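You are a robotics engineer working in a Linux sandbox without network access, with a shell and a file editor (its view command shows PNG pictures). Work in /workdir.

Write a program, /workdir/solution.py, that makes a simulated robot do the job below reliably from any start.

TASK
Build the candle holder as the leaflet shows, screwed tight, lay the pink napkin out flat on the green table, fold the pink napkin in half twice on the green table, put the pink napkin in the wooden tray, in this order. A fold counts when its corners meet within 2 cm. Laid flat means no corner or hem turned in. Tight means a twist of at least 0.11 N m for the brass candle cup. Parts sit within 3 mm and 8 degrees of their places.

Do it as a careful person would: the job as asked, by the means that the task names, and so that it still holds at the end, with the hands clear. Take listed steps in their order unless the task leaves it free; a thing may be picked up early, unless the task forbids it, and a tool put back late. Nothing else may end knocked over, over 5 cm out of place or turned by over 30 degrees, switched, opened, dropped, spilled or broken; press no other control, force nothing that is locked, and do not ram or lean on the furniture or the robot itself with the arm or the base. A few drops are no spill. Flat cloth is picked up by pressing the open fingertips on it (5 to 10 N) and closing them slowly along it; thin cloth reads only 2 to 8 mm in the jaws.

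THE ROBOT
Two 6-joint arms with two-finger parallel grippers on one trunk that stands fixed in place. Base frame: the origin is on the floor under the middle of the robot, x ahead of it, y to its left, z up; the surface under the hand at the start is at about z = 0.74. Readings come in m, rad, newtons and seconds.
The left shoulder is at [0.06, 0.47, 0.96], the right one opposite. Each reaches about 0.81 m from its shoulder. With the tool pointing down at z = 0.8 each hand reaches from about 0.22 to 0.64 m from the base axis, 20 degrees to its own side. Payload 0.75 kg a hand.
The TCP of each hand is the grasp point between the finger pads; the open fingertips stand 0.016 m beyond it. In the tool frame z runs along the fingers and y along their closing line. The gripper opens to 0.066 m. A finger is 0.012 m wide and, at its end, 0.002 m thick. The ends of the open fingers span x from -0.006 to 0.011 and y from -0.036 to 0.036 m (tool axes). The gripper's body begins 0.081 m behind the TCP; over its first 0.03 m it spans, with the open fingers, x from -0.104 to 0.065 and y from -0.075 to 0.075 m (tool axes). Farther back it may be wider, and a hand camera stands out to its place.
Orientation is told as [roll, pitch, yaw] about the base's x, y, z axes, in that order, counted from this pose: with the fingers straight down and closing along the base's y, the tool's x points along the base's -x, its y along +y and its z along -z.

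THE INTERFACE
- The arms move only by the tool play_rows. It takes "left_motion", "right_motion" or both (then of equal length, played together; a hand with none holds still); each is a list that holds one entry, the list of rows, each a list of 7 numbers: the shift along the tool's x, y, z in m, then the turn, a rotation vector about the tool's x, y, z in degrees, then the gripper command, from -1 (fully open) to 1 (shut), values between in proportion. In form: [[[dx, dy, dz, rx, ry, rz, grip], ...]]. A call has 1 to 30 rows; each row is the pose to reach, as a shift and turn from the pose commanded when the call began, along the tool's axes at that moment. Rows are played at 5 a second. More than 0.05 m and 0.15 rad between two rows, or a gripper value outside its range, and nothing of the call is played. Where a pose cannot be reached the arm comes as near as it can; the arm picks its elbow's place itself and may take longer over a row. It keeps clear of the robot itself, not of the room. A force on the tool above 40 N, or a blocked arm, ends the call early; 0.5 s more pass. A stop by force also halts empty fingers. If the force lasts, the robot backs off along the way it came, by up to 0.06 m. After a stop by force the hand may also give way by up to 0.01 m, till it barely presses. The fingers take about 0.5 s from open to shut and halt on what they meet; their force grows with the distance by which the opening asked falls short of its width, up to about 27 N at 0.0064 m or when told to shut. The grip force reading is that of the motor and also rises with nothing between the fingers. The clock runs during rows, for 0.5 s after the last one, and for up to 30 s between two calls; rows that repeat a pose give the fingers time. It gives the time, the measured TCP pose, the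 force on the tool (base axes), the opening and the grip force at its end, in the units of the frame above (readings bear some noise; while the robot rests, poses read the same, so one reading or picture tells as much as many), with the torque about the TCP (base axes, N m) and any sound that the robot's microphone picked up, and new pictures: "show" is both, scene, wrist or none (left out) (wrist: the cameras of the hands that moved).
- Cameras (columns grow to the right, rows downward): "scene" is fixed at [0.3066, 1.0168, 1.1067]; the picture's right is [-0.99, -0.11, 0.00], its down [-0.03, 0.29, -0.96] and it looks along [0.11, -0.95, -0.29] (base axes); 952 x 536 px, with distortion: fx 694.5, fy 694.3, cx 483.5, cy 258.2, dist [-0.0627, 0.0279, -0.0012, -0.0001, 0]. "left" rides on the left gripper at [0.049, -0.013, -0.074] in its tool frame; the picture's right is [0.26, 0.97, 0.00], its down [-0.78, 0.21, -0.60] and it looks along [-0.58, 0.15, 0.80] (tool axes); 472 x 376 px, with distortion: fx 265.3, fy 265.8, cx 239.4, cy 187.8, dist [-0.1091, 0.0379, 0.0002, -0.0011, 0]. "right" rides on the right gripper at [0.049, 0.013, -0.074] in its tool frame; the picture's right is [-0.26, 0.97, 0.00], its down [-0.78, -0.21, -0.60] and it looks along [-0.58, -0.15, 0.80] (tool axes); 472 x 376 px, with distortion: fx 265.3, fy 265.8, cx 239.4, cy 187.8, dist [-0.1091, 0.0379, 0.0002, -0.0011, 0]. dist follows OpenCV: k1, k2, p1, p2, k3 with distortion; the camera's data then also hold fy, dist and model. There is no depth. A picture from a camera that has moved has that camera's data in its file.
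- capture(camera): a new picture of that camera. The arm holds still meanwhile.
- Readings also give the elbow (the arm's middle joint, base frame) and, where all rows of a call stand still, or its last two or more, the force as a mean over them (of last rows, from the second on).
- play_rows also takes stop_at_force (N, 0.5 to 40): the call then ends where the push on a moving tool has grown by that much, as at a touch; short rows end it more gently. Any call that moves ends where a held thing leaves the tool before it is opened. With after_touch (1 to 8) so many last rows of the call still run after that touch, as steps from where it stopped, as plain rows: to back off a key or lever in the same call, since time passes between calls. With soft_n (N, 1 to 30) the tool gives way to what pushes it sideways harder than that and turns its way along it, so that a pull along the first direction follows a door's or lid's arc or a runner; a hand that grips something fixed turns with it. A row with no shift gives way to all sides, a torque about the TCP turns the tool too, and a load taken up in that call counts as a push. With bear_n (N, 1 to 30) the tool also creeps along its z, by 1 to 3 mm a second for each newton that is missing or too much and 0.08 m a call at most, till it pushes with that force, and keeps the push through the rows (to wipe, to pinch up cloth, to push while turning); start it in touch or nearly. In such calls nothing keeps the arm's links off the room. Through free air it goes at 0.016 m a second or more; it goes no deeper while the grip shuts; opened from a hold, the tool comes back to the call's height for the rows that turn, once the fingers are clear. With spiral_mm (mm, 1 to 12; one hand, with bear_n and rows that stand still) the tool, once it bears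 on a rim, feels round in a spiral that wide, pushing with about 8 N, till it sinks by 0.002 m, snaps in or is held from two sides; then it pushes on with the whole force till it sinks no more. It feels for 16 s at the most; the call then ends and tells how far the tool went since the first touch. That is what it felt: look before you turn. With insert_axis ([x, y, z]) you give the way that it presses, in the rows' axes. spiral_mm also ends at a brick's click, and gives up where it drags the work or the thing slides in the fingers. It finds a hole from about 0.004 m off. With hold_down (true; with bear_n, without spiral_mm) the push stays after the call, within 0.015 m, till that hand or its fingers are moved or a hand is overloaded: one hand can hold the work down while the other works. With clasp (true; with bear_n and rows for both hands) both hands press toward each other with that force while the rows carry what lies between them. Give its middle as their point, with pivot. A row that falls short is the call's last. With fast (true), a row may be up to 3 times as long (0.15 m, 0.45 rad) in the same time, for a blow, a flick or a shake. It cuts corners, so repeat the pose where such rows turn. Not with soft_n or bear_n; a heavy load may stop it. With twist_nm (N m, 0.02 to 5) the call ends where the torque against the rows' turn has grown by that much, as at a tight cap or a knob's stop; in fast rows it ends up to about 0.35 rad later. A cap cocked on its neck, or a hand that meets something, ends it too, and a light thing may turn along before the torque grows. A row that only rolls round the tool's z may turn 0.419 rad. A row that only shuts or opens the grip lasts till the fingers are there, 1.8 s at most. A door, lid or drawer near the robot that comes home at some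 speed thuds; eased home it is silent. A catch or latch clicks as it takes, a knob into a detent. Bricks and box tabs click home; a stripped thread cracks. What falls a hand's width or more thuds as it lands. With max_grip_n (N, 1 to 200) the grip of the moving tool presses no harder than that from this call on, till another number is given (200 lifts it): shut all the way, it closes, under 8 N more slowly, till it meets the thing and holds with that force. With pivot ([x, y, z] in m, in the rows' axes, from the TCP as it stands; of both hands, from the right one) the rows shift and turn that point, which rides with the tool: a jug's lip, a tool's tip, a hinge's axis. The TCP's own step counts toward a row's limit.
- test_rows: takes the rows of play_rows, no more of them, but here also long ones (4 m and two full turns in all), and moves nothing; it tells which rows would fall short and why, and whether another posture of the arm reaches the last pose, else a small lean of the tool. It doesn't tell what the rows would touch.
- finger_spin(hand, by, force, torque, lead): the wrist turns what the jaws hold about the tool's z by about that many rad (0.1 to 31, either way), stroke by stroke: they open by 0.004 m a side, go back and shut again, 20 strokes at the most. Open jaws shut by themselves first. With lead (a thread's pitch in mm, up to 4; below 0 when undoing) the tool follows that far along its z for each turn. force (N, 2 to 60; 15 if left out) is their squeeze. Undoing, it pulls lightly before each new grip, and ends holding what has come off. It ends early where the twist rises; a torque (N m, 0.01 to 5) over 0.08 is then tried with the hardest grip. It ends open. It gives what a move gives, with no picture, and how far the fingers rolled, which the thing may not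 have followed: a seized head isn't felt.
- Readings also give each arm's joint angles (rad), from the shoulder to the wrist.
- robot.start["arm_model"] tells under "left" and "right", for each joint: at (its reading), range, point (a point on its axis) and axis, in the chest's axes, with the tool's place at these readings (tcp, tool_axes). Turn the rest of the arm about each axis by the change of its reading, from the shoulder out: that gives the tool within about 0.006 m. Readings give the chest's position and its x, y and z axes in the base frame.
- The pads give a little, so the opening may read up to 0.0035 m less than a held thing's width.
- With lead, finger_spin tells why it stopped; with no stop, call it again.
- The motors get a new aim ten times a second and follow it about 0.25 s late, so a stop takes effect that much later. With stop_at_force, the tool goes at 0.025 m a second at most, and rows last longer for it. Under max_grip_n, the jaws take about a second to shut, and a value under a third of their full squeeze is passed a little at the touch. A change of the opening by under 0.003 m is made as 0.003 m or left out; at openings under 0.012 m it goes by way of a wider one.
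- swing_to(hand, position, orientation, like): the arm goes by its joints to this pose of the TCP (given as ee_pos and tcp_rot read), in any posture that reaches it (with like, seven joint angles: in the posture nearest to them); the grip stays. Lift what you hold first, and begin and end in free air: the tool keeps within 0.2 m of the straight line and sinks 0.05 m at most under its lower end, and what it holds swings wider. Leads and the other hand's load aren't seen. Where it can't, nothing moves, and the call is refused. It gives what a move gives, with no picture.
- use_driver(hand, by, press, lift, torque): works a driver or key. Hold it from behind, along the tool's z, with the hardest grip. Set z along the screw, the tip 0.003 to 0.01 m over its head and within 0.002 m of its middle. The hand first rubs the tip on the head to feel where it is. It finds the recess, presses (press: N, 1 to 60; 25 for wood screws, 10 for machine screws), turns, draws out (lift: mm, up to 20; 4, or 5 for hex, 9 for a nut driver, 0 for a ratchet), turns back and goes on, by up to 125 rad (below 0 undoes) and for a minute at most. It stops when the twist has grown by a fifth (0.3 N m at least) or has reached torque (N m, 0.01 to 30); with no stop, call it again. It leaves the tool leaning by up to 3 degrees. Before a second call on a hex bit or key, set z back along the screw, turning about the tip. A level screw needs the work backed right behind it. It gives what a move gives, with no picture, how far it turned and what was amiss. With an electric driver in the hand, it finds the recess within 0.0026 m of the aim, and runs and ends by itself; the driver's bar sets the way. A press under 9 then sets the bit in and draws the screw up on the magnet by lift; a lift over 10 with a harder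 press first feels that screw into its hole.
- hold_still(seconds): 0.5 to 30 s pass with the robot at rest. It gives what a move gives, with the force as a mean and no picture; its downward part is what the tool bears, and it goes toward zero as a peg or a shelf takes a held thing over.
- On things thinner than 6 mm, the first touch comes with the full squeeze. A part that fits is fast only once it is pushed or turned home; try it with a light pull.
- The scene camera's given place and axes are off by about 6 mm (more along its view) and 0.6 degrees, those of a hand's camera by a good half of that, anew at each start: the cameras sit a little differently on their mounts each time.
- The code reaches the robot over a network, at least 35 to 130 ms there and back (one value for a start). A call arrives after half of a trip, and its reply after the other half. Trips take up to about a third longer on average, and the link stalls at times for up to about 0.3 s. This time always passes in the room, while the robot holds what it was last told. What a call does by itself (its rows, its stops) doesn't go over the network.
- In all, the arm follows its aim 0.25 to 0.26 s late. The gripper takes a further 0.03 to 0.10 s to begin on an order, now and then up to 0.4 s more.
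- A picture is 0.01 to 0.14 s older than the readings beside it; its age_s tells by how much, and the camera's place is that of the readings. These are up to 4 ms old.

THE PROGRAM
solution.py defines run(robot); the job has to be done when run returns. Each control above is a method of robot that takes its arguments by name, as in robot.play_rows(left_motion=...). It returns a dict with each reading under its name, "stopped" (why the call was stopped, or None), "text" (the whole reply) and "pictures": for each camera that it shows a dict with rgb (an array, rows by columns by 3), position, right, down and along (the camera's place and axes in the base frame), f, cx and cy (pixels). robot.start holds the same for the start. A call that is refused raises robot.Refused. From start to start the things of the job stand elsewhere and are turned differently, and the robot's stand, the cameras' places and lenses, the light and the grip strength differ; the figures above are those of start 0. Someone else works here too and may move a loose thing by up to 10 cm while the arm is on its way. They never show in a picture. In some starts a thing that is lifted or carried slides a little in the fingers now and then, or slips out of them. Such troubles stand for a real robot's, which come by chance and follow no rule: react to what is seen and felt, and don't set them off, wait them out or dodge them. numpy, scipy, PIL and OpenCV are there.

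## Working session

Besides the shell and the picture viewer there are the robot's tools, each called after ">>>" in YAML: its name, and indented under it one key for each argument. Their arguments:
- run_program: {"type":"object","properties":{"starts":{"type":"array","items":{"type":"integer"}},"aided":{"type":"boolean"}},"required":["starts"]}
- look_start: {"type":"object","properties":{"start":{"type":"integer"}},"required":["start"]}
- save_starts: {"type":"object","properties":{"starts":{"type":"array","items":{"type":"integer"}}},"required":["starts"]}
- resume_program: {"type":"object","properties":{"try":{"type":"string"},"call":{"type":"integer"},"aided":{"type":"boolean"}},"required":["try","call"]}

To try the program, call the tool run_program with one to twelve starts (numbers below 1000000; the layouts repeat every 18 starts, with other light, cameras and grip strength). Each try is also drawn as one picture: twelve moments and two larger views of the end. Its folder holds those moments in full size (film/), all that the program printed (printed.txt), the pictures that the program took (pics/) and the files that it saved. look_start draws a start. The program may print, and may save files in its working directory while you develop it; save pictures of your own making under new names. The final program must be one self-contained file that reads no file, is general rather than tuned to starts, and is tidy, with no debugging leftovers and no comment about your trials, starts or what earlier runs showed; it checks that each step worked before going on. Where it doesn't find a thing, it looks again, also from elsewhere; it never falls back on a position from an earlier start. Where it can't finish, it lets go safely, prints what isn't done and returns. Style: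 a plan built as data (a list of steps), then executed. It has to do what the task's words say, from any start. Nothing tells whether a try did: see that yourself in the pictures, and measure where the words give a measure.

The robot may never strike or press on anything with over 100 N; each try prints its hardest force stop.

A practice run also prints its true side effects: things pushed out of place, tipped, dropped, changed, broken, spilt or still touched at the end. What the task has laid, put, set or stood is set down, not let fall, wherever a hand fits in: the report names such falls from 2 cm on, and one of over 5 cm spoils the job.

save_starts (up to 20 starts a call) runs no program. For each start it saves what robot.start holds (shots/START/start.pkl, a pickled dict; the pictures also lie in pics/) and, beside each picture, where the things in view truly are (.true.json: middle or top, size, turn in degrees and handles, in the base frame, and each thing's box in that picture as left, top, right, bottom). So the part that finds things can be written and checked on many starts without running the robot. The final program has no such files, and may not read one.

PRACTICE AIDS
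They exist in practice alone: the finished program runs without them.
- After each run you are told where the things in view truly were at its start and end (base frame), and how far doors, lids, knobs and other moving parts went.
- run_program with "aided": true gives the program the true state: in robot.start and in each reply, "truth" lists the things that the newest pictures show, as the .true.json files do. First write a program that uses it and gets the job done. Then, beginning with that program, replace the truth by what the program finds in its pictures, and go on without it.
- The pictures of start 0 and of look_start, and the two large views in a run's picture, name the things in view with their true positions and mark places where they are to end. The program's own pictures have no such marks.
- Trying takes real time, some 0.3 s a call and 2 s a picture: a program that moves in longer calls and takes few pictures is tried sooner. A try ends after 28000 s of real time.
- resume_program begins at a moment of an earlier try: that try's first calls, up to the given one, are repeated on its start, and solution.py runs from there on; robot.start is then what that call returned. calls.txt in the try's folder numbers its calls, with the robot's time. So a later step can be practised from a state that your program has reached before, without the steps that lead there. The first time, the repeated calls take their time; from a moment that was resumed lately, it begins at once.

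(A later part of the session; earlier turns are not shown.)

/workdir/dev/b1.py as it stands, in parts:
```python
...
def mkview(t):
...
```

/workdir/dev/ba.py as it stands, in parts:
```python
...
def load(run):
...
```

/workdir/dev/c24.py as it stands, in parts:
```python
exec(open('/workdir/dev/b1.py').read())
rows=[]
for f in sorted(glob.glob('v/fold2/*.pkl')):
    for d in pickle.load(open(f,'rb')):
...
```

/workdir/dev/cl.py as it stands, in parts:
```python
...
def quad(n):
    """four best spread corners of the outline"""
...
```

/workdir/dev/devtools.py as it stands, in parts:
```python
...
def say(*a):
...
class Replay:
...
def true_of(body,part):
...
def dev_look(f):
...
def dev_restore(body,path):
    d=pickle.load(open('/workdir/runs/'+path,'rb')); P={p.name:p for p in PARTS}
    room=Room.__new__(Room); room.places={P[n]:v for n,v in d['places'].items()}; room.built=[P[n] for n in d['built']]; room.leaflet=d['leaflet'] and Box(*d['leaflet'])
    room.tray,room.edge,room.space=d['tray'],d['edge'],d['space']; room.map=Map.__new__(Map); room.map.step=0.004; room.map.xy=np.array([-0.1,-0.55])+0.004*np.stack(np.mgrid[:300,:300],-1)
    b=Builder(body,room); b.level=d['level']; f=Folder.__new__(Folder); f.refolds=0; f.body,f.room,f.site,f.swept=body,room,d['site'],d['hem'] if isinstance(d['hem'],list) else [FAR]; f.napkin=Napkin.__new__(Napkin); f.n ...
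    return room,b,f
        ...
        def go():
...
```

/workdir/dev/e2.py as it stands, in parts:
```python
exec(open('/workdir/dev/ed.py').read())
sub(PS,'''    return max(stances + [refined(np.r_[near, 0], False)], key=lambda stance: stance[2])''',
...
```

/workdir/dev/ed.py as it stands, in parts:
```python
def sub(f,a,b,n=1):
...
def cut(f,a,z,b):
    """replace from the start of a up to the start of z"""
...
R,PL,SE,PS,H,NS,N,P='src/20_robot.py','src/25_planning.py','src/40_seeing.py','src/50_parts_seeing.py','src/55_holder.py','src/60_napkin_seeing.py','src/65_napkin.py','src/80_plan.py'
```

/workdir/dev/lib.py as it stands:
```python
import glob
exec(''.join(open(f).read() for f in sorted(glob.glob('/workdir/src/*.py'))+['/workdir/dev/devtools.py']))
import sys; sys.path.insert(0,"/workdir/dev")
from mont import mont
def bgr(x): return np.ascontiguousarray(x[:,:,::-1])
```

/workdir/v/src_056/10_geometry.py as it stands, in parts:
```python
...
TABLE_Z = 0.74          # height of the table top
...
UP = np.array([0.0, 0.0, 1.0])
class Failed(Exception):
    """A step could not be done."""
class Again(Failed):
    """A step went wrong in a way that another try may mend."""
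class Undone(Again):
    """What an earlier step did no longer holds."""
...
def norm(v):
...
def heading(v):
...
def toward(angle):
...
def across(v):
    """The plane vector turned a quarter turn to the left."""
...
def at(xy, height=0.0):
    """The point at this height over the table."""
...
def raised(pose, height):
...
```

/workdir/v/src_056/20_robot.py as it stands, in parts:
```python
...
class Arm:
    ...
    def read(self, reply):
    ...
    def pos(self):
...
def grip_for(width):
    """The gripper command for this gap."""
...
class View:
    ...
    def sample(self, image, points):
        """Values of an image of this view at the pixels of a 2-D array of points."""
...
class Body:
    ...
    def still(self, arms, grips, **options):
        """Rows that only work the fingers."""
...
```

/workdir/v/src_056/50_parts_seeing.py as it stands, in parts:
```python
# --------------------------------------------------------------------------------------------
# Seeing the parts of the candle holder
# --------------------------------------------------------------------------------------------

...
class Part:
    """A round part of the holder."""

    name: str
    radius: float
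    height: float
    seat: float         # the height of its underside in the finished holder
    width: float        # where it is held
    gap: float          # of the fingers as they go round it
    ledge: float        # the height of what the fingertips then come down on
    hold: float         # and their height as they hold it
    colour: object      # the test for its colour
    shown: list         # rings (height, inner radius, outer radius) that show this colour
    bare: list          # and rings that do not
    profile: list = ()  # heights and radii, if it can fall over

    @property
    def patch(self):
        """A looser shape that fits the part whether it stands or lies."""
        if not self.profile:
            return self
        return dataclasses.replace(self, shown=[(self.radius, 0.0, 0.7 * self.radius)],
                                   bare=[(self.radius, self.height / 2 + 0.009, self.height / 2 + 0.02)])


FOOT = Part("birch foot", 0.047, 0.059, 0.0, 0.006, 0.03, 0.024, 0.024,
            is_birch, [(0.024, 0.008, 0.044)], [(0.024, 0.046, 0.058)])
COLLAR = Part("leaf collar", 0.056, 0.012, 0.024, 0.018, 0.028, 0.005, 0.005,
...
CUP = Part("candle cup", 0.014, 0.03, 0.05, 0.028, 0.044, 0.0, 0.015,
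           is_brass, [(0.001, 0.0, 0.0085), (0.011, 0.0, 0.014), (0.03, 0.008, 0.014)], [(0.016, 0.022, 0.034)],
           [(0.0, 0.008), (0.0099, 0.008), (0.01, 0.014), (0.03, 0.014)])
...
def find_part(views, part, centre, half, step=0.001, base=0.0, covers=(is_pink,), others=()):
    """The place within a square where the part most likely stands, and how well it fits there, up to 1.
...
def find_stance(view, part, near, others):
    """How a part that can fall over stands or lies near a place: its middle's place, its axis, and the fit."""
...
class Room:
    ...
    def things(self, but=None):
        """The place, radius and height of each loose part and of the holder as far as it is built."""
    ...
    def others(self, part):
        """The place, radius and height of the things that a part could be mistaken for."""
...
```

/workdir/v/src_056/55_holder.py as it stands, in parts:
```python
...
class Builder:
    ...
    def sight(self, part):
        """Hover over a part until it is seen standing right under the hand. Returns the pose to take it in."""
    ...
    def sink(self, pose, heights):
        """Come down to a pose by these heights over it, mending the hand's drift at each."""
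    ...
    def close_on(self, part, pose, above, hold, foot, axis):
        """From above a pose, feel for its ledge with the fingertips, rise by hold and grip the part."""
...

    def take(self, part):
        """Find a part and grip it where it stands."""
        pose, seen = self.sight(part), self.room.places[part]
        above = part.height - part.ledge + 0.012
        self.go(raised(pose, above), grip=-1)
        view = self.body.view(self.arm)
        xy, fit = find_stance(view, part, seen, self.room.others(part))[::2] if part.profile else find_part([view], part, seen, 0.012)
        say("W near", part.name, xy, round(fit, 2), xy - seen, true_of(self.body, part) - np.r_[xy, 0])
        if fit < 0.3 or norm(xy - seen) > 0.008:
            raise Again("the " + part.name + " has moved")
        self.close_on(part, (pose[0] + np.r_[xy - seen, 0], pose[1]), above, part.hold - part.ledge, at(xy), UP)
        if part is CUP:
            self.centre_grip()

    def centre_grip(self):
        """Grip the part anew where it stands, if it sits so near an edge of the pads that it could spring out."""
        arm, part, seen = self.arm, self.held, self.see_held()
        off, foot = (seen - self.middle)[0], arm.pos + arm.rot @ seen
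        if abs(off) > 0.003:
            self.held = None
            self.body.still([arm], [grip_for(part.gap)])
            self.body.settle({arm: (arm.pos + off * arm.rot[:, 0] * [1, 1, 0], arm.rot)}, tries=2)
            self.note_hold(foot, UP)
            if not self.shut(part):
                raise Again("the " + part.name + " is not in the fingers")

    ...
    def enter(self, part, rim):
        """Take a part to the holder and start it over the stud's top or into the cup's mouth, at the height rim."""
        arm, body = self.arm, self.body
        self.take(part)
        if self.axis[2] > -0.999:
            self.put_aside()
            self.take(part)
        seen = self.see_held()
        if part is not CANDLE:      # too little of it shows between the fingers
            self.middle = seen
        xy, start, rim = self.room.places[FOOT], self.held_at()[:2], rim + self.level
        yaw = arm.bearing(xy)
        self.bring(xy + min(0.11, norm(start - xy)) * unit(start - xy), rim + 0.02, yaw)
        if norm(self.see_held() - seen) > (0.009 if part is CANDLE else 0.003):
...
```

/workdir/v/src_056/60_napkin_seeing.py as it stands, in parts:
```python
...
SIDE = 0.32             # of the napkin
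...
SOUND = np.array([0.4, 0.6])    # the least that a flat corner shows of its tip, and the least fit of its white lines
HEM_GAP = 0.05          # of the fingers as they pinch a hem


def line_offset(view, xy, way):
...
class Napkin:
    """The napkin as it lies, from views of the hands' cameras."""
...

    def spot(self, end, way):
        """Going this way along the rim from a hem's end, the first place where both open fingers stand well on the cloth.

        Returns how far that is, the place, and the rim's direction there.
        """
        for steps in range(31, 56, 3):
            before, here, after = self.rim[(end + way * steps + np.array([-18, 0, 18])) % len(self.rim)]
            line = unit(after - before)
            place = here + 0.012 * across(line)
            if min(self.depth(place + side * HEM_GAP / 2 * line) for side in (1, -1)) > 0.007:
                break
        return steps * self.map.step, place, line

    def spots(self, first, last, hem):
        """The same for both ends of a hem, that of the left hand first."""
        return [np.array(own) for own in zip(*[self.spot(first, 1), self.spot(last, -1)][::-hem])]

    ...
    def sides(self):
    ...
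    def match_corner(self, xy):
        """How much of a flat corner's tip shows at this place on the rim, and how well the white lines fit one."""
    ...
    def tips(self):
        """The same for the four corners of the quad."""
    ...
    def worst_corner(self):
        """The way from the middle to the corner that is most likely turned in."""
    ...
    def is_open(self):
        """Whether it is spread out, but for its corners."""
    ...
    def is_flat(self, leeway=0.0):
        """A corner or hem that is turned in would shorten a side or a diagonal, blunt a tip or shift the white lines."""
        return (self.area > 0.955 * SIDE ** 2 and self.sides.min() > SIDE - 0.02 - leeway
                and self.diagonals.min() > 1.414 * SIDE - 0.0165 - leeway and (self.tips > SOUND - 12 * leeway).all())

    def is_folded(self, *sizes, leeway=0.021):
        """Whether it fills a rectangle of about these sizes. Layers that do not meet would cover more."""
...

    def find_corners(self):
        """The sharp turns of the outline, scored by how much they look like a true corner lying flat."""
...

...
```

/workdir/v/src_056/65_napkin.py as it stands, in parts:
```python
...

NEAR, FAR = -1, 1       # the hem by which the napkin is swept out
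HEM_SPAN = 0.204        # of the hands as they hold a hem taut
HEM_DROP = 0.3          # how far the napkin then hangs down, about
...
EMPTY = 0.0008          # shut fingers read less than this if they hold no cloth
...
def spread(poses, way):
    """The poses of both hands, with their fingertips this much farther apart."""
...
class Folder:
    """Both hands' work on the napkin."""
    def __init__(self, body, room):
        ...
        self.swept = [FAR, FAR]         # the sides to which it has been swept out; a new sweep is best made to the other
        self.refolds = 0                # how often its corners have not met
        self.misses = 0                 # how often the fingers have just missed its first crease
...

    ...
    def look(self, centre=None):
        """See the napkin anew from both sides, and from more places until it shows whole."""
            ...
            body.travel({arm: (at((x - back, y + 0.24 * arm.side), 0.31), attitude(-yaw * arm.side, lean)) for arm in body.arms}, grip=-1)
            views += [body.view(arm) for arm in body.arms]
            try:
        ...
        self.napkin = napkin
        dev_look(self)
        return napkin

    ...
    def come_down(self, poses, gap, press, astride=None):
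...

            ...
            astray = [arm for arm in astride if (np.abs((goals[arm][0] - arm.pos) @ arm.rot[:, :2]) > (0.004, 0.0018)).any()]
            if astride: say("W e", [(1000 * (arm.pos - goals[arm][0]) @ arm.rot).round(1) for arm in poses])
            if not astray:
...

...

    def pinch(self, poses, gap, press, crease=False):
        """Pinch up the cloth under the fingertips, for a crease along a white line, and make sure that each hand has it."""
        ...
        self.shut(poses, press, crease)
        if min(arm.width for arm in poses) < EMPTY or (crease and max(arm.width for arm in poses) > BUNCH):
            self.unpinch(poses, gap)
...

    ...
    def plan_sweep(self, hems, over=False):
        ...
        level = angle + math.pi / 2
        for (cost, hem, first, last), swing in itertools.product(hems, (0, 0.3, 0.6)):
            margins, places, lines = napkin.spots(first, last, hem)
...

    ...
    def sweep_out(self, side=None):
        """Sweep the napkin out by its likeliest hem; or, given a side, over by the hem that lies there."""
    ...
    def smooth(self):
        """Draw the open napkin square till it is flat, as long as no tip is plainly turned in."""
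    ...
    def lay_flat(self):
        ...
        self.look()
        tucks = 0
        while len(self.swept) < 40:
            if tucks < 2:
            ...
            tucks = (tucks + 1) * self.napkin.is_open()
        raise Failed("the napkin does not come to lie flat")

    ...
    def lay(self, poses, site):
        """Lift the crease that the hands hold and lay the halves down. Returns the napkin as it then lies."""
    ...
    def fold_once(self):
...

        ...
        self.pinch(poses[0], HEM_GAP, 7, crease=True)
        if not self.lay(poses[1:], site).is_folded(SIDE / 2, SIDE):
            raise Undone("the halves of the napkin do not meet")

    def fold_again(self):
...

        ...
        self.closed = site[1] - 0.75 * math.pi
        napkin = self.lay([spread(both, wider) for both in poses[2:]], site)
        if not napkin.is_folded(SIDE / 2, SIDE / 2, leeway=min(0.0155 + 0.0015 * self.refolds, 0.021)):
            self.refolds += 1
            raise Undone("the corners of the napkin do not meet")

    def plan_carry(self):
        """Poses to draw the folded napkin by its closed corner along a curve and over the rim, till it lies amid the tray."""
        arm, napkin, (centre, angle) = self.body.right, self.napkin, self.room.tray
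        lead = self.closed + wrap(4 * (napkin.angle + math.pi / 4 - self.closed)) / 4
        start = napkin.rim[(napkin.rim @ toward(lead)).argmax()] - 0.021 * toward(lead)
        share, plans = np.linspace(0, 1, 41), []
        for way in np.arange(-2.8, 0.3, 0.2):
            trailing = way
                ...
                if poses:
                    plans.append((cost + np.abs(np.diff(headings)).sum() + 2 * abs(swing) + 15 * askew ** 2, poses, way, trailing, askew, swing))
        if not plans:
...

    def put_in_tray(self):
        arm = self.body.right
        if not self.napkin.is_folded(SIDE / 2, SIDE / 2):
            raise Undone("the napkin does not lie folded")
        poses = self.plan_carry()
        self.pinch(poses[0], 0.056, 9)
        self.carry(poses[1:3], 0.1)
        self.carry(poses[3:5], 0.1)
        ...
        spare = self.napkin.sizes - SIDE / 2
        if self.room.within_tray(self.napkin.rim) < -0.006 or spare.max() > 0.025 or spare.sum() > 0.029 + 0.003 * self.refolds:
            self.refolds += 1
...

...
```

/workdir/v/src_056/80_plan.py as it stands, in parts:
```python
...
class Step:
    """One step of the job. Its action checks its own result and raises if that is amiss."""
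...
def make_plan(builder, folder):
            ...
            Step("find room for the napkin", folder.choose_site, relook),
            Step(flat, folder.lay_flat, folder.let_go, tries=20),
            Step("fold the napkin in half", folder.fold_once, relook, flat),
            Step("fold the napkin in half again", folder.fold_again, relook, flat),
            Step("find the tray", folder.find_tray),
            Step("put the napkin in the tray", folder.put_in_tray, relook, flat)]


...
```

```bash
cd /workdir; cat > dev/c26.py <<'EOF'
exec(open('/workdir/dev/b1.py').read())
rows=[];ims=[]
for f in sorted(glob.glob('v/fold1/*.pkl')):
    for d in pickle.load(open(f,'rb')):
        c=d['c']
        try: n=Napkin([mkview(t) for t in d['views']],np.array([0.455,0.07]))
        except Exception as e: print(f,e); continue
        way=toward(n.angle) if n.sizes[0]<n.sizes[1] else across(toward(n.angle)); way=way*np.sign(way[0])
        for k in np.argsort(-n.quad@way)[:2]:
            q=n.quad[k]; o=np.argsort(np.linalg.norm(c[:,:2]-q,axis=1))[:2]
            gap=np.linalg.norm(c[o[0]]-c[o[1]]); far=np.linalg.norm(c[o[1],:2]-q)
            t=n.match_corner(q)
            s=f"{d['run'][1:].replace('_start','_'):7}:{d['n']:4} k{k} own {o} gap {1000*gap:3.0f} far {1000*far:3.0f} z {1000*c[o,2]} sizes {np.sort(n.sizes*1000).round()} tip {t[0]:.2f} line {t[1]:.2f}"
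            top=n.map; g=np.arange(-0.045,0.02,0.0004); u=way; v=across(way)*np.sign(across(way)@(q-n.centre))
            pts=np.dstack([q+g[::-1,None,None]*u+g[:,None]*v,np.full((len(g),len(g)),TABLE_Z+0.004)])
            vs=[mkview(t) for t in d['views']]; vw=min(vs,key=lambda w:norm(w.pos[:2]-q))
            im=bgr(vw.sample(vw.rgb,pts)); im=np.clip((im.astype(float)-np.percentile(im,2))*255/(np.percentile(im,99.5)-np.percentile(im,2)),0,255).astype(np.uint8).copy()
            for p in c[o]: cv2.circle(im,(int(((p[:2]-q)@v+0.045)/0.0004),int((0.02-(p[:2]-q)@u)/0.0004)),2,(0,255,255),-1)
            cv2.putText(im,f"{d['run'][1:].replace('_start','_')} g{1000*gap:.0f} l{t[1]:.2f}",(2,12),0,0.42,(255,0,0),1)
            rows.append((gap,s,im))
rows.sort(key=lambda r:-r[0])
for r in rows[:46]: print(r[1])
print(len(rows),'rest: tip',np.percentile([float(r[1].split()[-3]) for r in rows[46:]],[0,5,25,50]),'line',np.percentile([float(r[1].split()[-1]) for r in rows[46:]],[0,5,25,50]))
ims=[r[2] for r in rows[:32]+rows[-8:]]
cv2.imwrite('v/a.png',np.vstack([np.hstack(ims[i:i+8]) for i in range(0,40,8)]))
EOF
python3 dev/c26.py
```

```text
53_29  :  91 k2 own [1 2] gap  84 far 173 z [4. 1.] sizes [182. 324.] tip 0.96 line 0.50
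53_29  :  91 k3 own [0 3] gap  79 far 171 z [3. 2.] sizes [182. 324.] tip 1.05 line 0.44
53_130 : 104 k3 own [0 3] gap  65 far 155 z [12.  1.] sizes [165. 328.] tip 0.95 line 0.84
53_22  :  79 k2 own [1 2] gap  58 far 158 z [3. 1.] sizes [168. 328.] tip 0.77 line 0.35
53_22  :  79 k3 own [0 3] gap  57 far 155 z [29.  1.] sizes [168. 328.] tip 0.83 line 0.52
53_11  : 107 k2 own [1 2] gap  56 far 156 z [10.  1.] sizes [175. 333.] tip 0.94 line 0.90
53_94  : 132 k3 own [0 3] gap  55 far 150 z [3. 1.] sizes [165. 332.] tip 0.89 line 0.74
53_112 :  78 k3 own [0 3] gap  53 far 171 z [2. 1.] sizes [179. 331.] tip 0.81 line 0.30
53_94  : 132 k2 own [1 2] gap  53 far 159 z [7. 5.] sizes [165. 332.] tip 1.00 line 0.44
53_47  : 145 k2 own [1 2] gap  52 far 155 z [6. 1.] sizes [165. 329.] tip 0.80 line 0.45
53_11  : 107 k3 own [0 3] gap  49 far 158 z [3. 1.] sizes [175. 333.] tip 1.00 line 0.76
53_1   :  78 k2 own [1 2] gap  48 far 175 z [22.  1.] sizes [182. 326.] tip 0.99 line 0.45
53_47  : 145 k3 own [0 3] gap  47 far 153 z [3. 1.] sizes [165. 329.] tip 0.97 line 0.68
53_130 : 104 k2 own [1 2] gap  47 far 160 z [5. 1.] sizes [165. 328.] tip 0.83 line 0.86
53_112 :  78 k2 own [1 2] gap  43 far 171 z [21.  1.] sizes [179. 331.] tip 1.23 line 0.43
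53_4   :  89 k2 own [1 2] gap  40 far 164 z [21.  2.] sizes [177. 330.] tip 0.66 line 0.31
53_76  :  90 k2 own [1 2] gap  38 far 159 z [14.  1.] sizes [166. 336.] tip 0.84 line 0.83
53_4   :  89 k3 own [0 3] gap  35 far 165 z [1. 2.] sizes [177. 330.] tip 1.13 line 0.24
53_1   :  78 k3 own [0 3] gap  34 far 179 z [1. 4.] sizes [182. 326.] tip 0.85 line 0.35
56_24  : 634 k3 own [3 0] gap  30 far  31 z [13.  1.] sizes [168. 333.] tip 0.70 line 0.81
56_39  : 720 k2 own [0 3] gap  29 far  23 z [6. 1.] sizes [168. 327.] tip 0.89 line 0.66
56_24  : 634 k2 own [2 1] gap  27 far  22 z [8. 1.] sizes [168. 333.] tip 0.44 line 0.72
54_1   : 112 k2 own [0 1] gap  25 far  22 z [3. 1.] sizes [165. 325.] tip 0.86 line 0.90
55_27  : 529 k3 own [0 3] gap  24 far  18 z [2. 2.] sizes [166. 330.] tip 0.47 line 0.77
55_21  : 413 k3 own [0 3] gap  20 far  19 z [5. 9.] sizes [170. 330.] tip 0.64 line 0.68
55_23  : 613 k3 own [2 3] gap  18 far  13 z [ 1. 15.] sizes [167. 330.] tip 0.19 line 0.71
56_28  : 456 k3 own [0 3] gap  18 far  16 z [18.  1.] sizes [169. 329.] tip 0.28 line 0.66
56_22  : 571 k3 own [1 2] gap  15 far  14 z [2. 3.] sizes [167. 332.] tip 0.79 line 0.81
55_25  : 633 k3 own [2 3] gap  14 far  15 z [1. 2.] sizes [169. 327.] tip 0.01 line 0.80
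56_33  : 576 k2 own [0 3] gap  14 far   8 z [ 2. 12.] sizes [167. 332.] tip 0.66 line 0.63
56_35  : 654 k2 own [2 1] gap  12 far  11 z [4. 5.] sizes [168. 329.] tip 0.63 line 0.84
56_43  : 404 k3 own [0 3] gap  12 far   5 z [11.  1.] sizes [167. 328.] tip 0.98 line 0.75
56_35  : 409 k2 own [1 2] gap  12 far  11 z [5. 5.] sizes [165. 330.] tip 0.64 line 0.90
56_33  : 474 k2 own [2 3] gap  11 far  12 z [10.  1.] sizes [168. 332.] tip 0.78 line 0.87
55_32  : 360 k2 own [1 2] gap  11 far  10 z [2. 1.] sizes [168. 329.] tip 0.95 line 0.89
55_18  : 414 k2 own [2 1] gap  11 far  16 z [3. 6.] sizes [166. 329.] tip 0.68 line 0.81
54_1   : 112 k3 own [3 2] gap  11 far  13 z [9. 1.] sizes [165. 325.] tip 0.85 line 0.88
55_26  : 650 k3 own [2 3] gap  11 far   6 z [1. 5.] sizes [163. 329.] tip 0.90 line 0.84
56_30  : 505 k3 own [1 0] gap  10 far  14 z [1. 8.] sizes [167. 327.] tip 0.91 line 0.77
54_4   :  77 k3 own [0 3] gap  10 far  12 z [10.  1.] sizes [161. 329.] tip 0.83 line 0.83
55_20  : 603 k3 own [1 0] gap  10 far  22 z [3. 1.] sizes [167. 333.] tip 0.70 line 0.49
54_40  :  82 k2 own [2 1] gap  10 far  12 z [1. 1.] sizes [161. 328.] tip 0.74 line 0.93
56_33  : 576 k3 own [2 1] gap  10 far  10 z [6. 1.] sizes [167. 332.] tip 0.98 line 0.83
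54_112 :  87 k3 own [3 0] gap   9 far   5 z [1. 6.] sizes [167. 332.] tip 0.77 line 0.79
56_30  : 505 k2 own [2 3] gap   9 far   8 z [1. 1.] sizes [167. 327.] tip 0.93 line 0.87
54_130 :  79 k3 own [3 0] gap   9 far   6 z [ 1. 10.] sizes [161. 331.] tip 0.98 line 0.84
100 rest: tip [0.47  0.616 0.74  0.815] line [0.3    0.6665 0.7525 0.835 ]
```

View /workdir/v/a.png

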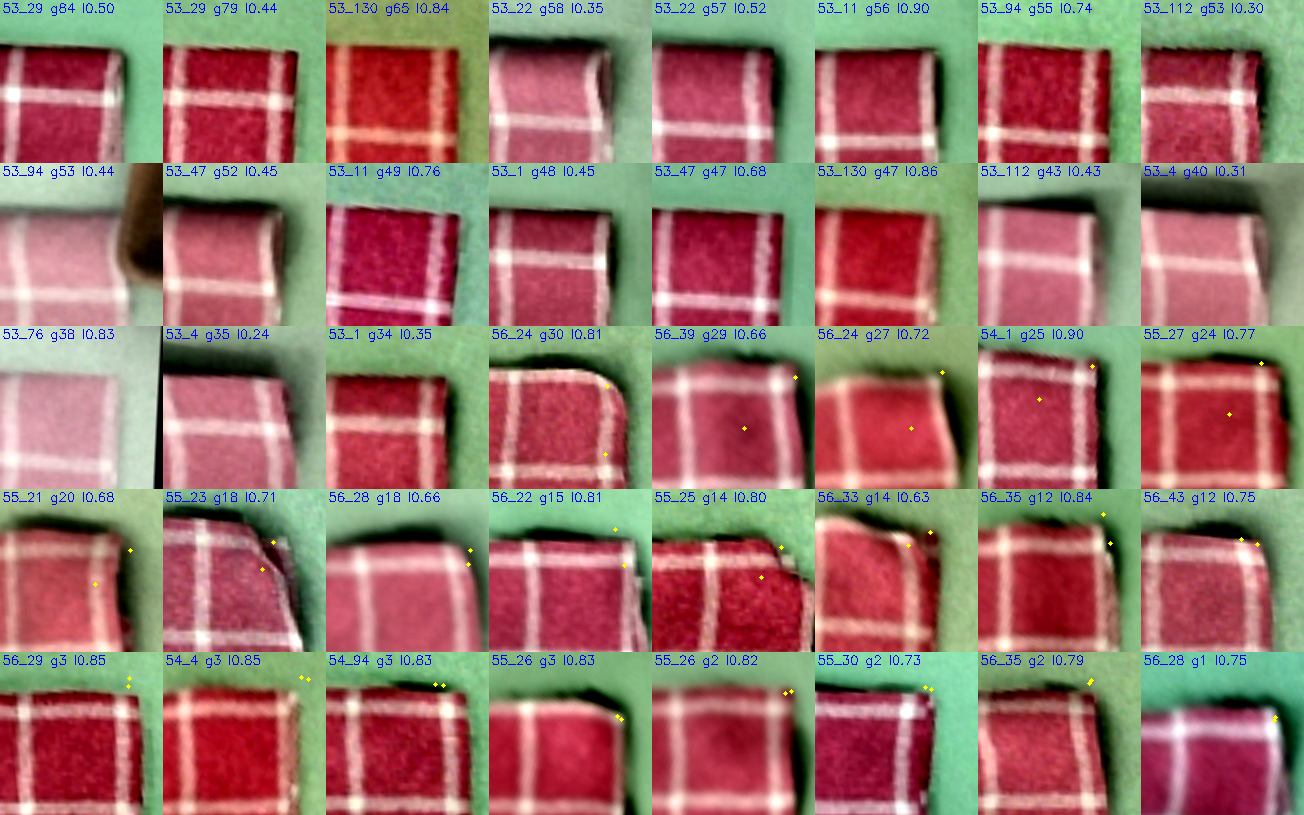

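```bash
cd /workdir; for d in runs/05[2-6]_start*; do awk -v d=$d '/^W STEP/{s=$0} /^W pinch/{ if (s ~ /in the tray/) printf "%s:%s ", substr(d,7), $NF}' $d/dev.txt; done; echo
cat > dev/e60.py <<'EOF'
exec(open('/workdir/dev/ed.py').read())
# holder
cut(H,'    def take(self, part):','    def centre_grip(self):','''    def feel_prop(self, part, pose):
        """Creep down round a part that may lie on another. Returns how far over the pose the fingertips touch."""
        arm = self.arm
        self.body.still([arm], [grip_for(part.gap)])
        self.sink(pose, [0.035])
        self.body.still([arm], [arm.grip] * 13, bear_n=2)
        say("W prop", arm.pos - pose[0], arm.force)
        return max(arm.pos[2] - pose[0][2], 0)

    def take(self, part):
        """Find a part and grip it where it stands. Tells whether it sits straight between upright fingers."""
        pose, seen = self.sight(part), self.room.places[part]
        above = part.height - part.ledge + 0.012
        propped = not part.profile and any(norm(place - seen) < radius + part.radius - 0.005 for place, radius, _ in self.room.things(part))
        self.go(raised(pose, above + 0.024 * propped), grip=-1)
        view = self.body.view(self.arm)
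        if part.profile:
            xy, _, fit = find_stance(view, part, seen, self.room.others(part))
        else:
            xy, fit = find_part([view], part, seen, 0.012, base=0.01 * propped)
        say("W near", part.name, xy, round(fit, 2), xy - seen, true_of(self.body, part) - np.r_[xy, 0])
        if fit < 0.3 or norm(xy - seen) > 0.008:
            raise Again("the " + part.name + " has moved")
        pose = pose[0] + np.r_[xy - seen, 0], pose[1]
        prop = self.feel_prop(part, pose) if propped else 0.0
        self.close_on(part, raised(pose, prop), above, part.hold - part.ledge, at(xy, prop), UP)
        if part is CUP and self.axis[2] < -0.99:
            self.centre_grip()
        return self.axis[2] < -0.999 and not propped

''')
sub(H,'''        self.take(part)
        if self.axis[2] > -0.999:
''','''        if not self.take(part):
''')
# napkin seeing
sub(NS,'def spot(self, end, way):','def spot(self, end, way, inset):')
sub(NS,'place = here + 0.012 * across(line)','place = here + inset * across(line)')
sub(NS,'for side in (1, -1)) > 0.007:','for side in (1, -1)) > inset - 0.005:')
sub(NS,'''        return [np.array(own) for own in zip(*[self.spot(first, 1), self.spot(last, -1)][::-hem])]''',
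'''        inset = 0.016 if hem == FAR else 0.012
        return [np.array(own) for own in zip(*[self.spot(first, 1, inset), self.spot(last, -1, inset)][::-hem])]''')
sub(N,'NEAR, FAR = -1, 1       # the hem by which the napkin is swept out\n','MOST_SWEEPS = 40        # before the work on the napkin is given up\n')
sub(NS,'''HEM_GAP = 0.05          # of the fingers as they pinch a hem
''','''HEM_GAP = 0.05          # of the fingers as they pinch a hem
NEAR, FAR = -1, 1       # the hem by which the napkin is swept out
''')
sub(NS,'''        return (self.area > 0.955 * SIDE ** 2 and self.sides.min() > SIDE - 0.02 - leeway
''','''        return (self.area > 0.955 * SIDE ** 2 and self.sides.min() > SIDE - 0.02 - leeway
                and (self.sides[:2] + self.sides[2:]).min() / 2 > SIDE - 0.013 - leeway
''')
sub(NS,'''    def find_corners(self):''','''    def is_sharp(self, way, count, least):
        """Whether so many of its corners, the farthest this way, show at least this much of their tips and white lines."""
        return (self.tips[np.argsort(-self.quad @ way)[:count]] > least).all()

    def find_corners(self):''')
# folder
sub(N,'''        self.refolds = 0                # how often''','''        self.rounds = 0                 # how many sweeps have left it open but not flat, since it was last plainly flat
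        self.tucks = 0                  # and how many in a row, since it was last turned over
        self.refolds = 0                # how often''')
cut(N,'    @property\n    def leeway(self):','    # Seeing\n','''    @property
    def leeway(self):
        """How much more is put down to the cameras' errors, the longer the open napkin does not look flat."""
        return np.clip(0.0006 * (self.rounds - 4), 0, 0.006)

    @property
    def lenience(self):
        """The same, from 0 to 1, the more often its folds have not looked right."""
        return np.clip((self.refolds - 1) / 6, 0, 1)

''')
cut(N,'''        tucks = 0
        while len(self.swept) < 40:''','''        raise Failed("the napkin does not come to lie flat")''','''        while len(self.swept) < MOST_SWEEPS:
            if self.tucks < 2:
                self.sweep_out()
            else:
                self.sweep_out(FAR if self.napkin.worst_corner() @ toward(self.site[1]) > 0 else NEAR)
                self.tucks = 0
            self.look()
            self.smooth()
            if self.napkin.is_flat():
                self.rounds = 0
            if self.napkin.is_flat(self.leeway):
                self.tucks = 0
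                return
            self.rounds += self.napkin.is_open()
            self.tucks = (self.tucks + 1) * self.napkin.is_open()
''')
sub(N,'''        if not self.lay(poses[1:], site).is_folded(SIDE / 2, SIDE):
            raise Undone("the halves of the napkin do not meet")
''','''        napkin = self.lay(poses[1:], site)
        if not napkin.is_folded(SIDE / 2, SIDE):
            raise Undone("the halves of the napkin do not meet")
        if not napkin.is_sharp(toward(site[1]), 2, (0.5 - 0.3 * self.lenience, 0)):
            self.refolds += 1
            raise Undone("a corner of the folded napkin is turned in")
''')
cut(N,'''        napkin = self.lay([spread(both, wider) for both in poses[2:]], site)''','''    def plan_carry(self):''','''        self.lay([spread(both, wider) for both in poses[2:]], site)
        self.check_corners()

    def check_corners(self):
        """Make sure that the napkin lies folded twice, with its corners together."""
        napkin, lenience = self.napkin, self.lenience
        if not (napkin.is_folded(SIDE / 2, SIDE / 2, leeway=0.0155 + 0.005 * lenience) and napkin.sizes.sum() < SIDE + 0.021 + 0.007 * lenience
                and napkin.is_sharp(-toward(self.closed), 1, 0.58 - 0.3 * lenience)):
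            self.refolds += 1
            raise Undone("the corners of the napkin do not meet")

''')
sub(N,'''        if not self.napkin.is_folded(SIDE / 2, SIDE / 2):
            raise Undone("the napkin does not lie folded")
        poses = self.plan_carry()
        self.pinch(poses[0], 0.056, 9)
''','''        self.check_corners()
        poses = self.plan_carry()
        self.pinch(poses[0], 0.056, 9, least=0.002 - 0.001 * self.lenience)
''')
sub(N,'spare.sum() > 0.029 + 0.003 * self.refolds:','spare.sum() > 0.0255 + 0.012 * self.lenience:')
sub(N,'def pinch(self, poses, gap, press, crease=False):','def pinch(self, poses, gap, press, crease=False, least=EMPTY):')
sub(N,'if min(arm.width for arm in poses) < EMPTY or (crease','if min(arm.width for arm in poses) < least or (crease')
sub(P,'''            Step(flat, folder.lay_flat, folder.let_go, tries=20),
            Step("fold the napkin in half", folder.fold_once, relook, flat),
            Step("fold the napkin in half again", folder.fold_again, relook, flat),
            Step("find the tray", folder.find_tray),
            Step("put the napkin in the tray", folder.put_in_tray, relook, flat)]''','''            Step(flat, folder.lay_flat, folder.let_go, tries=MOST_SWEEPS // 2),
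            Step("fold the napkin in half", folder.fold_once, relook, flat, MOST_SWEEPS // 3),
            Step("fold the napkin in half again", folder.fold_again, relook, flat, MOST_SWEEPS // 3),
            Step("find the tray", folder.find_tray),
            Step("put the napkin in the tray", folder.put_in_tray, relook, flat, MOST_SWEEPS // 5)]''')
sub('/workdir/dev/devtools.py','f.refolds=0;','f.refolds=f.rounds=f.tucks=f.misses=0;')
EOF
python3 dev/e60.py; grep -n "def find_part" -A6 src/50_parts_seeing.py; grep -n "say(\|dev_\|true_of" src/[1-4]*.py src/50*.py src/60*.py; head -30 src/10_geometry.py
```

```text
55_start18:[0.0023] 55_start20:[0.0029] 55_start21:[0.0027] 55_start25:[0.0029] 55_start26:[0.0022] 55_start27:[0.003] 55_start31:[0.003] 55_start32:[0.0014] 56_start22:[0.0045] 56_start29:[0.0027] 56_start29:[0.003] 56_start30:[0.0043] 56_start34:[0.003] 56_start35:[0.0039] 56_start35:[0.0033] 
94:def find_part(views, part, centre, half, step=0.001, base=0.0, covers=(is_pink,), others=()):
95-    """The place within a square where the part most likely stands, and how well it fits there, up to 1.
96-
97-    Its underside is taken to be at the height base. Things of the colours in covers may hide some of it.
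98-    Others, each with its place, radius and height, are not to be mistaken for it.
99-    """
100-    border = round(0.07 / step)
src/20_robot.py:345:                    say("W SHORT", arm.name, goal[0], arm.pos)
import dataclasses
import functools
import itertools
import math

import cv2
import numpy as np

TABLE_Z = 0.74          # height of the table top
TIP = 0.016             # the fingertips stand this far beyond the TCP
OPENING = 0.066         # widest gap of the fingers
DOWN = np.diag([-1.0, 1.0, -1.0])
UP = np.array([0.0, 0.0, 1.0])


class Failed(Exception):
    """A step could not be done."""


class Again(Failed):
    """A step went wrong in a way that another try may mend."""


class Undone(Again):
    """What an earlier step did no longer holds."""


# --------------------------------------------------------------------------------------------
# Geometry
# --------------------------------------------------------------------------------------------
Traceback (most recent call last):
  File "/workdir/dev/e60.py", line 132, in <module>
    sub('/workdir/dev/devtools.py','f.refolds=0;','f.refolds=f.rounds=f.tucks=f.misses=0;')
    ~~~^^^^^^^^^^^^^^^^^^^^^^^^^^^^^^^^^^^^^^^^^^^^^^^^^^^^^^^^^^^^^^^^^^^^^^^^^^^^^^^^^^^^
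  File "<string>", line 2, in sub
FileNotFoundError: [Errno 2] No such file or directory: '/workdir//workdir/dev/devtools.py'
```

```bash
cd /workdir; sed -i 's/f.refolds=0;/f.refolds=f.rounds=f.tucks=f.misses=0;/' dev/devtools.py; sed -i 's/least=0.002 - 0.001 \* self.lenience/least=0.0018 - 0.001 * self.lenience/' src/65_napkin.py
cat > dev/strip.py <<'EOF'
"""src -> the final program (stdout)"""
import glob,re
text=''.join(open(f).read() for f in sorted(glob.glob('/workdir/src/*.py')))
out=[]
for l in text.split('\n'):
    s=l.strip()
    if s.startswith(('say(','if astride: say(','dev_look(')) or s=='body.view(arm)': continue
    out.append(l)
text='\n'.join(out)
def sub(a,b):
    global text
    assert text.count(a)==1,(a,text.count(a)); text=text.replace(a,b)
sub('+ 15 * askew ** 2, poses, way, trailing, askew, swing))','+ 15 * askew ** 2, poses))')
sub('for (cost, hem, first, last), swing in','for (_, hem, first, last), swing in')
text=re.sub(r'\n+(# -{80,}\n# [A-Z])',r'\n\n\n\1',text)
text=re.sub(r'\n{4,}','\n\n\n',text).rstrip('\n')+'\n'
DOC='''"""Build the candle holder; then lay the pink napkin out flat, fold it twice and put it in the tray.

The arms are first calibrated from the hands' own pictures. The left hand threads the parts onto the stud
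of the foot, screws the cup tight and stands the candle in it. Both hands then sweep the napkin out by its
hems and fold it by lifting it at its middle lines, and the right hand draws it into the tray. The steps
are listed in make_plan. Each checks its result; after a mishap it is tried again, or an earlier one is.
"""

'''
print(DOC+text,end='')
EOF
python3 dev/strip.py > v/final.py; python3 -m py_compile v/final.py; grep -n "say\|dev_\|true_of\|truth" v/final.py; python3 -m pyflakes v/final.py 2>&1 | head; wc v/final.py
cat > dev/unused.py <<'EOF'
import ast,re,sys
t=open(sys.argv[1]).read(); m=ast.parse(t)
words=re.findall(r'\w+',re.sub(r'""".*?"""|#[^\n]*','',t,flags=re.S))
from collections import Counter; c=Counter(words)
for n in ast.walk(m):
    if isinstance(n,(ast.FunctionDef,ast.ClassDef)) and c[n.name]<2 and not n.name.startswith('__'): print('unused def',n.name)
    if isinstance(n,ast.Attribute) and isinstance(n.ctx,ast.Store) and not any(isinstance(x,ast.Attribute) and x.attr==n.attr and isinstance(x.ctx,ast.Load) for x in ast.walk(m)): print('unused attr',n.attr,n.lineno)
    if isinstance(n,ast.FunctionDef):
        st={x.id for x in ast.walk(n) if isinstance(x,ast.Name) and isinstance(x.ctx,ast.Store)}|{a.arg for a in n.args.args}
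        ld={x.id for x in ast.walk(n) if isinstance(x,ast.Name) and isinstance(x.ctx,ast.Load)}
        if st-ld-{'_','self'}: print('unused local',n.name,st-ld-{'_','self'})
for n in m.body:
    if isinstance(n,ast.Assign):
        for x in ast.walk(n.targets[0]):
            if isinstance(x,ast.Name) and c[x.id]<2: print('unused const',x.id)
import builtins
names={x.id for x in ast.walk(m) if isinstance(x,ast.Name) and isinstance(x.ctx,ast.Store)}|{x.name for x in ast.walk(m) if isinstance(x,(ast.FunctionDef,ast.ClassDef,ast.ExceptHandler))}|{x.arg for x in ast.walk(m) if isinstance(x,ast.arg)}|{(x.asname or x.name) for x in ast.walk(m) if isinstance(x,ast.alias)}|set(dir(builtins))
print('undefined',{x.id for x in ast.walk(m) if isinstance(x,ast.Name)}-names)
print('long lines',[(i+1,len(l)) for i,l in enumerate(t.split('\n')) if len(l)>140])
EOF
python3 dev/unused.py v/final.py
(dev/mk.sh z2.py z0.py; RUN=038_start11 VAR=0 timeout 200 python3 dev/fake.py 038_start11 2,3,5,6,8,9,17,19,21,22 2>&1 | grep -E '!!!|Error|^W|File' | cut -c1-150 | tail -50)
```

```text
python3.13: No module named pyflakes
  2610  16765 134863 v/final.py
unused def run
unused def leaning
unused def ground
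unused local stand_up {'fit'}
unused local holder_is_below {'xy'}
unused attr force 227
unused attr torque 228
unused attr reply 449
unused attr reply 452
undefined set()
long lines [(1860, 147), (2154, 149), (2287, 154), (2343, 143), (2465, 143)]
W carried [0.003, 0.003] [[436, 31, 1], [473, -26, 8], [392, -87, 1], [309, 135, 1]]
W carried [0.003, 0.003] [[436, 31, 1], [473, -26, 8], [392, -87, 1], [309, 135, 1]]
W carried [0.003, 0.003] [[436, 31, 1], [473, -26, 8], [392, -87, 1], [309, 135, 1]]
W sweep -1 319 0 -1.57 5.06 [34, 34] [0.5379 0.148 ] [0.2861 0.148 ] 
W pinch [0.003] [0.003] [0.003, 0.003]
W carried [0.003, 0.003] [[436, 31, 1], [473, -26, 8], [392, -87, 1], [309, 135, 1]]
W carried [0.003, 0.003] [[436, 31, 1], [473, -26, 8], [392, -87, 1], [309, 135, 1]]
W carried [0.003, 0.003] [[436, 31, 1], [473, -26, 8], [392, -87, 1], [309, 135, 1]]
W sweep -1 319 0 1.57 5.06 [34, 34] [ 0.2861 -0.148 ] [ 0.5379 -0.148 ] 
W pinch [0.003] [0.003] [0.003, 0.003]
W carried [0.003, 0.003] [[436, 31, 1], [473, -26, 8], [392, -87, 1], [309, 135, 1]]
W carried [0.003, 0.003] [[436, 31, 1], [473, -26, 8], [392, -87, 1], [309, 135, 1]]
W carried [0.003, 0.003] [[436, 31, 1], [473, -26, 8], [392, -87, 1], [309, 135, 1]]
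W sweep -1 308 0 0.0 4.0 [34, 31] [0.274 0.121] [ 0.274 -0.122] over
W pinch [0.003] [0.003] [0.003, 0.003]
W carried [0.003, 0.003] [[436, 31, 1], [473, -26, 8], [392, -87, 1], [309, 135, 1]]
W carried [0.003, 0.003] [[436, 31, 1], [473, -26, 8], [392, -87, 1], [309, 135, 1]]
W carried [0.003, 0.003] [[436, 31, 1], [473, -26, 8], [392, -87, 1], [309, 135, 1]]
W sweep 1 308 0 0.0 0.81 [43, 31] [0.546 0.117] [ 0.546 -0.117] over
W pinch [0.003] [0.003] [0.003, 0.003]
W carried [0.003, 0.003] [[436, 31, 1], [473, -26, 8], [392, -87, 1], [309, 135, 1]]
W carried [0.003, 0.003] [[436, 31, 1], [473, -26, 8], [392, -87, 1], [309, 135, 1]]
W carried [0.003, 0.003] [[436, 31, 1], [473, -26, 8], [392, -87, 1], [309, 135, 1]]
W sweep 1 325 0 -0.08 3.67 [55, 34] [0.4433 0.0924] [ 0.4339 -0.0215] 
W pinch [0.003] [0.003] [0.003, 0.003]
W carried [0.003, 0.003] [[436, 31, 1], [473, -26, 8], [392, -87, 1], [309, 135, 1]]
W carried [0.003, 0.003] [[436, 31, 1], [473, -26, 8], [392, -87, 1], [309, 135, 1]]
W carried [0.003, 0.003] [[436, 31, 1], [473, -26, 8], [392, -87, 1], [309, 135, 1]]
W square 1 0.2 (array([0.412, 0.   ]), 0.0)
W down [array([-0.,  1., -1.]), array([-2., -0., -1.])] [array([ 1., -0., -0.]), array([ 0., -0., -1.])]
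W slid [array([-0.,  1., -1.]), array([-3., -1., -1.])] [array([ 1., -0., -0.]), array([ 0., -0., -1.])]
W fetch [ 0.448 -0.012] 0.0 0.0
W pinch [0.003] [0.003] [0.003]
W carried [0.003] [[436, 31, 1], [473, -26, 8], [392, -87, 1], [309, 135, 1]]
W fold (array([0.412, 0.   ]), 0.0) (array([0.4425, 0.075 ]), 0.18000000000000002) 0.286 [[-0.0, -0.0, -0.0, -0.0, -0.0, -0.0, -0.0], [-0.1, -0.1, -0.
W line left [0. 0.]
W line right [-0.  0.]
W e [array([ 2.8, -3.1,  0.9]), array([2.4, 2.6, 1.3])]
W e [array([-0.6,  0.6,  0.9]), array([ 0.1, -0.1,  1.4])]
W pinch [0.003] [0.003] [0.003, 0.003]
W carried [0.003, 0.003] [[436, 31, 1], [473, -26, 8], [392, -87, 1], [309, 135, 1]]
W carried [0.003, 0.003] [[436, 31, 1], [473, -26, 8], [392, -87, 1], [309, 135, 1]]
  File "/workdir/dev/fake.py", line 58, in <module>
  File "<string>", line 2828, in run_
  File "<string>", line 2467, in fold_once
  File "<string>", line 1909, in is_sharp
  File "<string>", line 1879, in tips
  File "<string>", line 1865, in match_corner
AttributeError: 'Map' object has no attribute 'tints'
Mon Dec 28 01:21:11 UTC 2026
```

```bash
cd /workdir; cat > dev/c27.py <<'EOF'
exec(open('/workdir/dev/b1.py').read())
rows=[]
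for f in sorted(glob.glob('v/fold2/*.pkl')):
    for d in pickle.load(open(f,'rb')):
        if d['kind']!='F': continue
        c=d['c']; gap=np.linalg.norm(c[:,None]-c[None],axis=2).max()
        try: n=Napkin([mkview(t) for t in d['views']],np.array([0.46,0.02]))
        except Exception as e: continue
        F=Folder(None,None); F.napkin=n; F.closed=heading(n.centre-c[:,:2].mean(0)); r=''
        for k in (0,3,5,7):
            F.refolds=k
            try: F.check_corners(); r+='Y'
            except Undone: r+='-'
        rows.append((round(gap*1000),r,d['run'][1:].replace('_start','_'),round(F.closed,1)))
print(*sorted(rows),sep='\n')
EOF
python3 dev/c27.py | head -44 | paste - - ; cat dev/fake.py | head -60
```

```text
(7, 'YYYY', '55_32', 3.0)	(8, 'YYYY', '54_130', 3.0)
(9, 'YYYY', '56_22', 3.1)	(10, 'YYYY', '54_22', 2.9)
(10, 'YYYY', '56_30', 3.1)	(11, 'YYYY', '54_47', 3.0)
(12, 'YYYY', '55_18', 3.1)	(12, 'YYYY', '56_29', 3.0)
(13, 'YYYY', '54_76', 2.8)	(13, 'YYYY', '55_26', 3.0)
(13, 'YYYY', '56_34', 2.9)	(13, 'YYYY', '56_35', 3.1)
(16, 'YYYY', '56_29', 3.1)	(18, '---Y', '55_31', 3.1)
(18, 'YYYY', '54_112', 2.8)	(19, '---Y', '52_112', 3.0)
(22, '-YYY', '54_11', 3.1)	(23, '-YYY', '53_76', -0.9)
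(23, 'YYYY', '55_20', 3.1)	(24, '----', '54_58', 2.8)
(27, '--YY', '54_4', 2.9)	(28, 'YYYY', '55_27', 3.0)
(29, 'YYYY', '56_39', 3.1)	(31, 'YYYY', '55_25', 3.0)
(34, 'YYYY', '55_21', 3.0)	(35, '----', '56_35', 3.1)
(37, '----', '52_40', 2.8)	(44, '----', '52_11', 3.1)
(48, '----', '56_33', 3.0)	(51, '----', '53_4', -0.8)
(57, '----', '56_33', -3.1)	(61, '----', '53_76', -0.9)
(65, '----', '53_130', -0.3)	(70, '----', '53_1', -0.7)
(72, '----', '53_112', -0.9)	(72, '----', '53_130', -0.9)
(75, '----', '52_58', 2.7)	(75, '----', '53_1', -0.7)
(78, '----', '53_112', -0.7)	(85, '--YY', '52_94', 2.4)
(88, '-YYY', '52_47', 2.7)	(90, '----', '52_130', 2.6)
(91, '----', '52_1', 2.9)	(91, '----', '53_11', -1.3)
"""Dry run: python3 fake.py RUN  -> runs solution.py's run() on a kinematic robot over a flat picture of that run's table."""
import sys, os, shutil
run=sys.argv[1]; key=run.split('_start')[1]
d=f'/workdir/v/fake_start{key}'; shutil.rmtree(d,ignore_errors=True); os.makedirs(d); os.chdir(d)
if os.environ.get('QUIET'): open('.link','w')
exec(open('/workdir/solution.py').read().replace("def run(robot)","def run_(robot)"))
Lg,B0,V0=logged_views('/workdir/runs/'+run); load_cal(B0,key,V0)
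wv=[v for v in V0 if v.arm]
sel=[v for v in wv if str(v.n) in sys.argv[2].split(',')] if len(sys.argv)>2 else wv[-2:]
TOP=Map(sel,(0.45,0.1),0.55); TINT=np.where(TOP.known[...,None],TOP.tint,0).astype(np.float32)
class Fake:
    class Refused(Exception): pass
    def __init__(s):
        s.start=Lg[0][2]; s.b=Body(Replay(s.start)); load_cal(s.b,key); s.r=dict(s.start); s.t=0
        s.cmd={a:a.chain(a.q+a.sag(a.q))[2:] for a in s.b.arms}; s.v0={a:[v for v in wv if v.cam==a.name][0] for a in s.b.arms}
        s.truth=sel[-1].truth; s.slack={a:np.zeros(6) for a in s.b.arms}; s.qc={a:a.q+a.sag(a.q) for a in s.b.arms}
    def put(s,a,pos,rot,grip):
        qc=a.solve(pos,rot,s.qc[a]); p,r=a.chain(qc)[2:]
        if norm(p-pos)>0.003: print('!!! short',a.name,pos,norm(p-pos))
        if (qc<a.limits[:,0]).any() or (qc>a.limits[:,1]).any(): print('!!! limit',a.name,qc)
        if pos[2]<0.9 and (pos[0]<0.215 or hand_box((pos+UP*0.012,rot)).gap(STAND)<-0.02): print('!!! stand',a.name,pos)
        s.slack[a]=np.clip(s.slack[a]+qc-s.qc[a],-1.2*a.STICK,1.2*a.STICK); s.qc[a]=qc
        q=qc-a.sag(qc)-s.slack[a]; p,r=a.chain(q)[2:]
        low=a.chain(q+a.offsets); low=(low[2]+TIP*low[3][:,2])[2]-TABLE_Z
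        if low<0: q=a.solve(p-UP*low,r,q); p,r=a.chain(q)[2:]
        m=r@DOWN.T; j=np.array(s.r[a.name+'_joint angles'],float); j[a.JOINTS]=q
        s.r.update({a.name+'_ee_pos':list(p.round(4)),a.name+'_tcp_rot':[math.atan2(m[2,1],m[2,2]),-math.asin(m[2,0]),math.atan2(m[1,0],m[0,0])],a.name+'_joint angles':list(j),a.name+'_width':round(max((1-grip)/2*OPENING,0.003),4)})
        a.read(s.r)
    def reply(s,**kw):
        return {**s.r,'t':s.t,'stopped':None,'text':'','pictures':{},'truth':list(s.truth.values()),**kw}
    def play_rows(s,**kw):
        M={a:np.array(kw[a.name+'_motion'][0]) for a in s.b.arms if a.name+'_motion' in kw}; n=len(next(iter(M.values())))
        assert 1<=n<=30 and all(len(m)==n for m in M.values())
        for a,m in M.items():
            dd=np.diff(np.r_[np.zeros((1,7)),m],axis=0)
            if np.linalg.norm(dd[:,:3],axis=1).max()>0.05 or (np.linalg.norm(np.radians(dd[:,3:6]),axis=1).max()>0.15 and np.abs(m[:,:5]).max()>0): print('!!! REFUSED',np.linalg.norm(dd[:,:3],axis=1).max(),np.linalg.norm(np.radians(dd[:,3:6]),axis=1).max())
        c0=dict(s.cmd); worst=9
        for k in range(n):
            for a,m in M.items():
                s.cmd[a]=(c0[a][0]+c0[a][1]@m[k,:3],c0[a][1]@turn(np.radians(m[k,3:6]))); s.put(a,*s.cmd[a],m[k,6])
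            worst=min(worst,hand_box(s.b.left.pose).gap(hand_box(s.b.right.pose)))
        if worst<0.005: print('!!! hands gap',worst)
        if 'bear_n' in kw:
            for a,m in M.items():
                s.cmd[a]=(s.cmd[a][0]-UP*min(0.08,a.tip[2]-TABLE_Z+0.008),s.cmd[a][1]); s.put(a,*s.cmd[a],m[-1,6])
        s.t+=0.5+0.2*n
        return s.reply()
    def hold_still(s,seconds): s.t+=seconds; return s.reply()
    def capture(s,camera):
        p=dict([v for v in V0 if v.cam==camera][0].raw)
        if camera!='scene':
            a=s.b.left if camera=='left' else s.b.right; v=s.v0[a]; tcp,tool=v.joints[2:]; pos,rot=a.chain(a.q)[2:]; T=rot@tool.T
            p['position']=pos+T@(v.told[0]-tcp); p['right'],p['down'],p['along']=(T@v.told[1]).T
            w=View(p,a); g=w.ground(np.stack(np.meshgrid(np.arange(w.size[0]),np.arange(w.size[1])),-1).astype(float))
            px=((g[...,:2]-TOP.origin)/TOP.step).astype(np.float32); t=cv2.remap(TINT,px[...,1],px[...,0],cv2.INTER_LINEAR)+a.table
            gg=t[...,2]-(t[...,0]+t[...,1])/3; im=np.clip(np.exp(np.dstack([gg+t[...,0],gg,gg+t[...,1]]))-4,0,255).astype(np.uint8); im[finger_mask(w,0)]=30; p['rgb']=im
        return s.reply(pictures={camera:p})
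run_(Fake())
```

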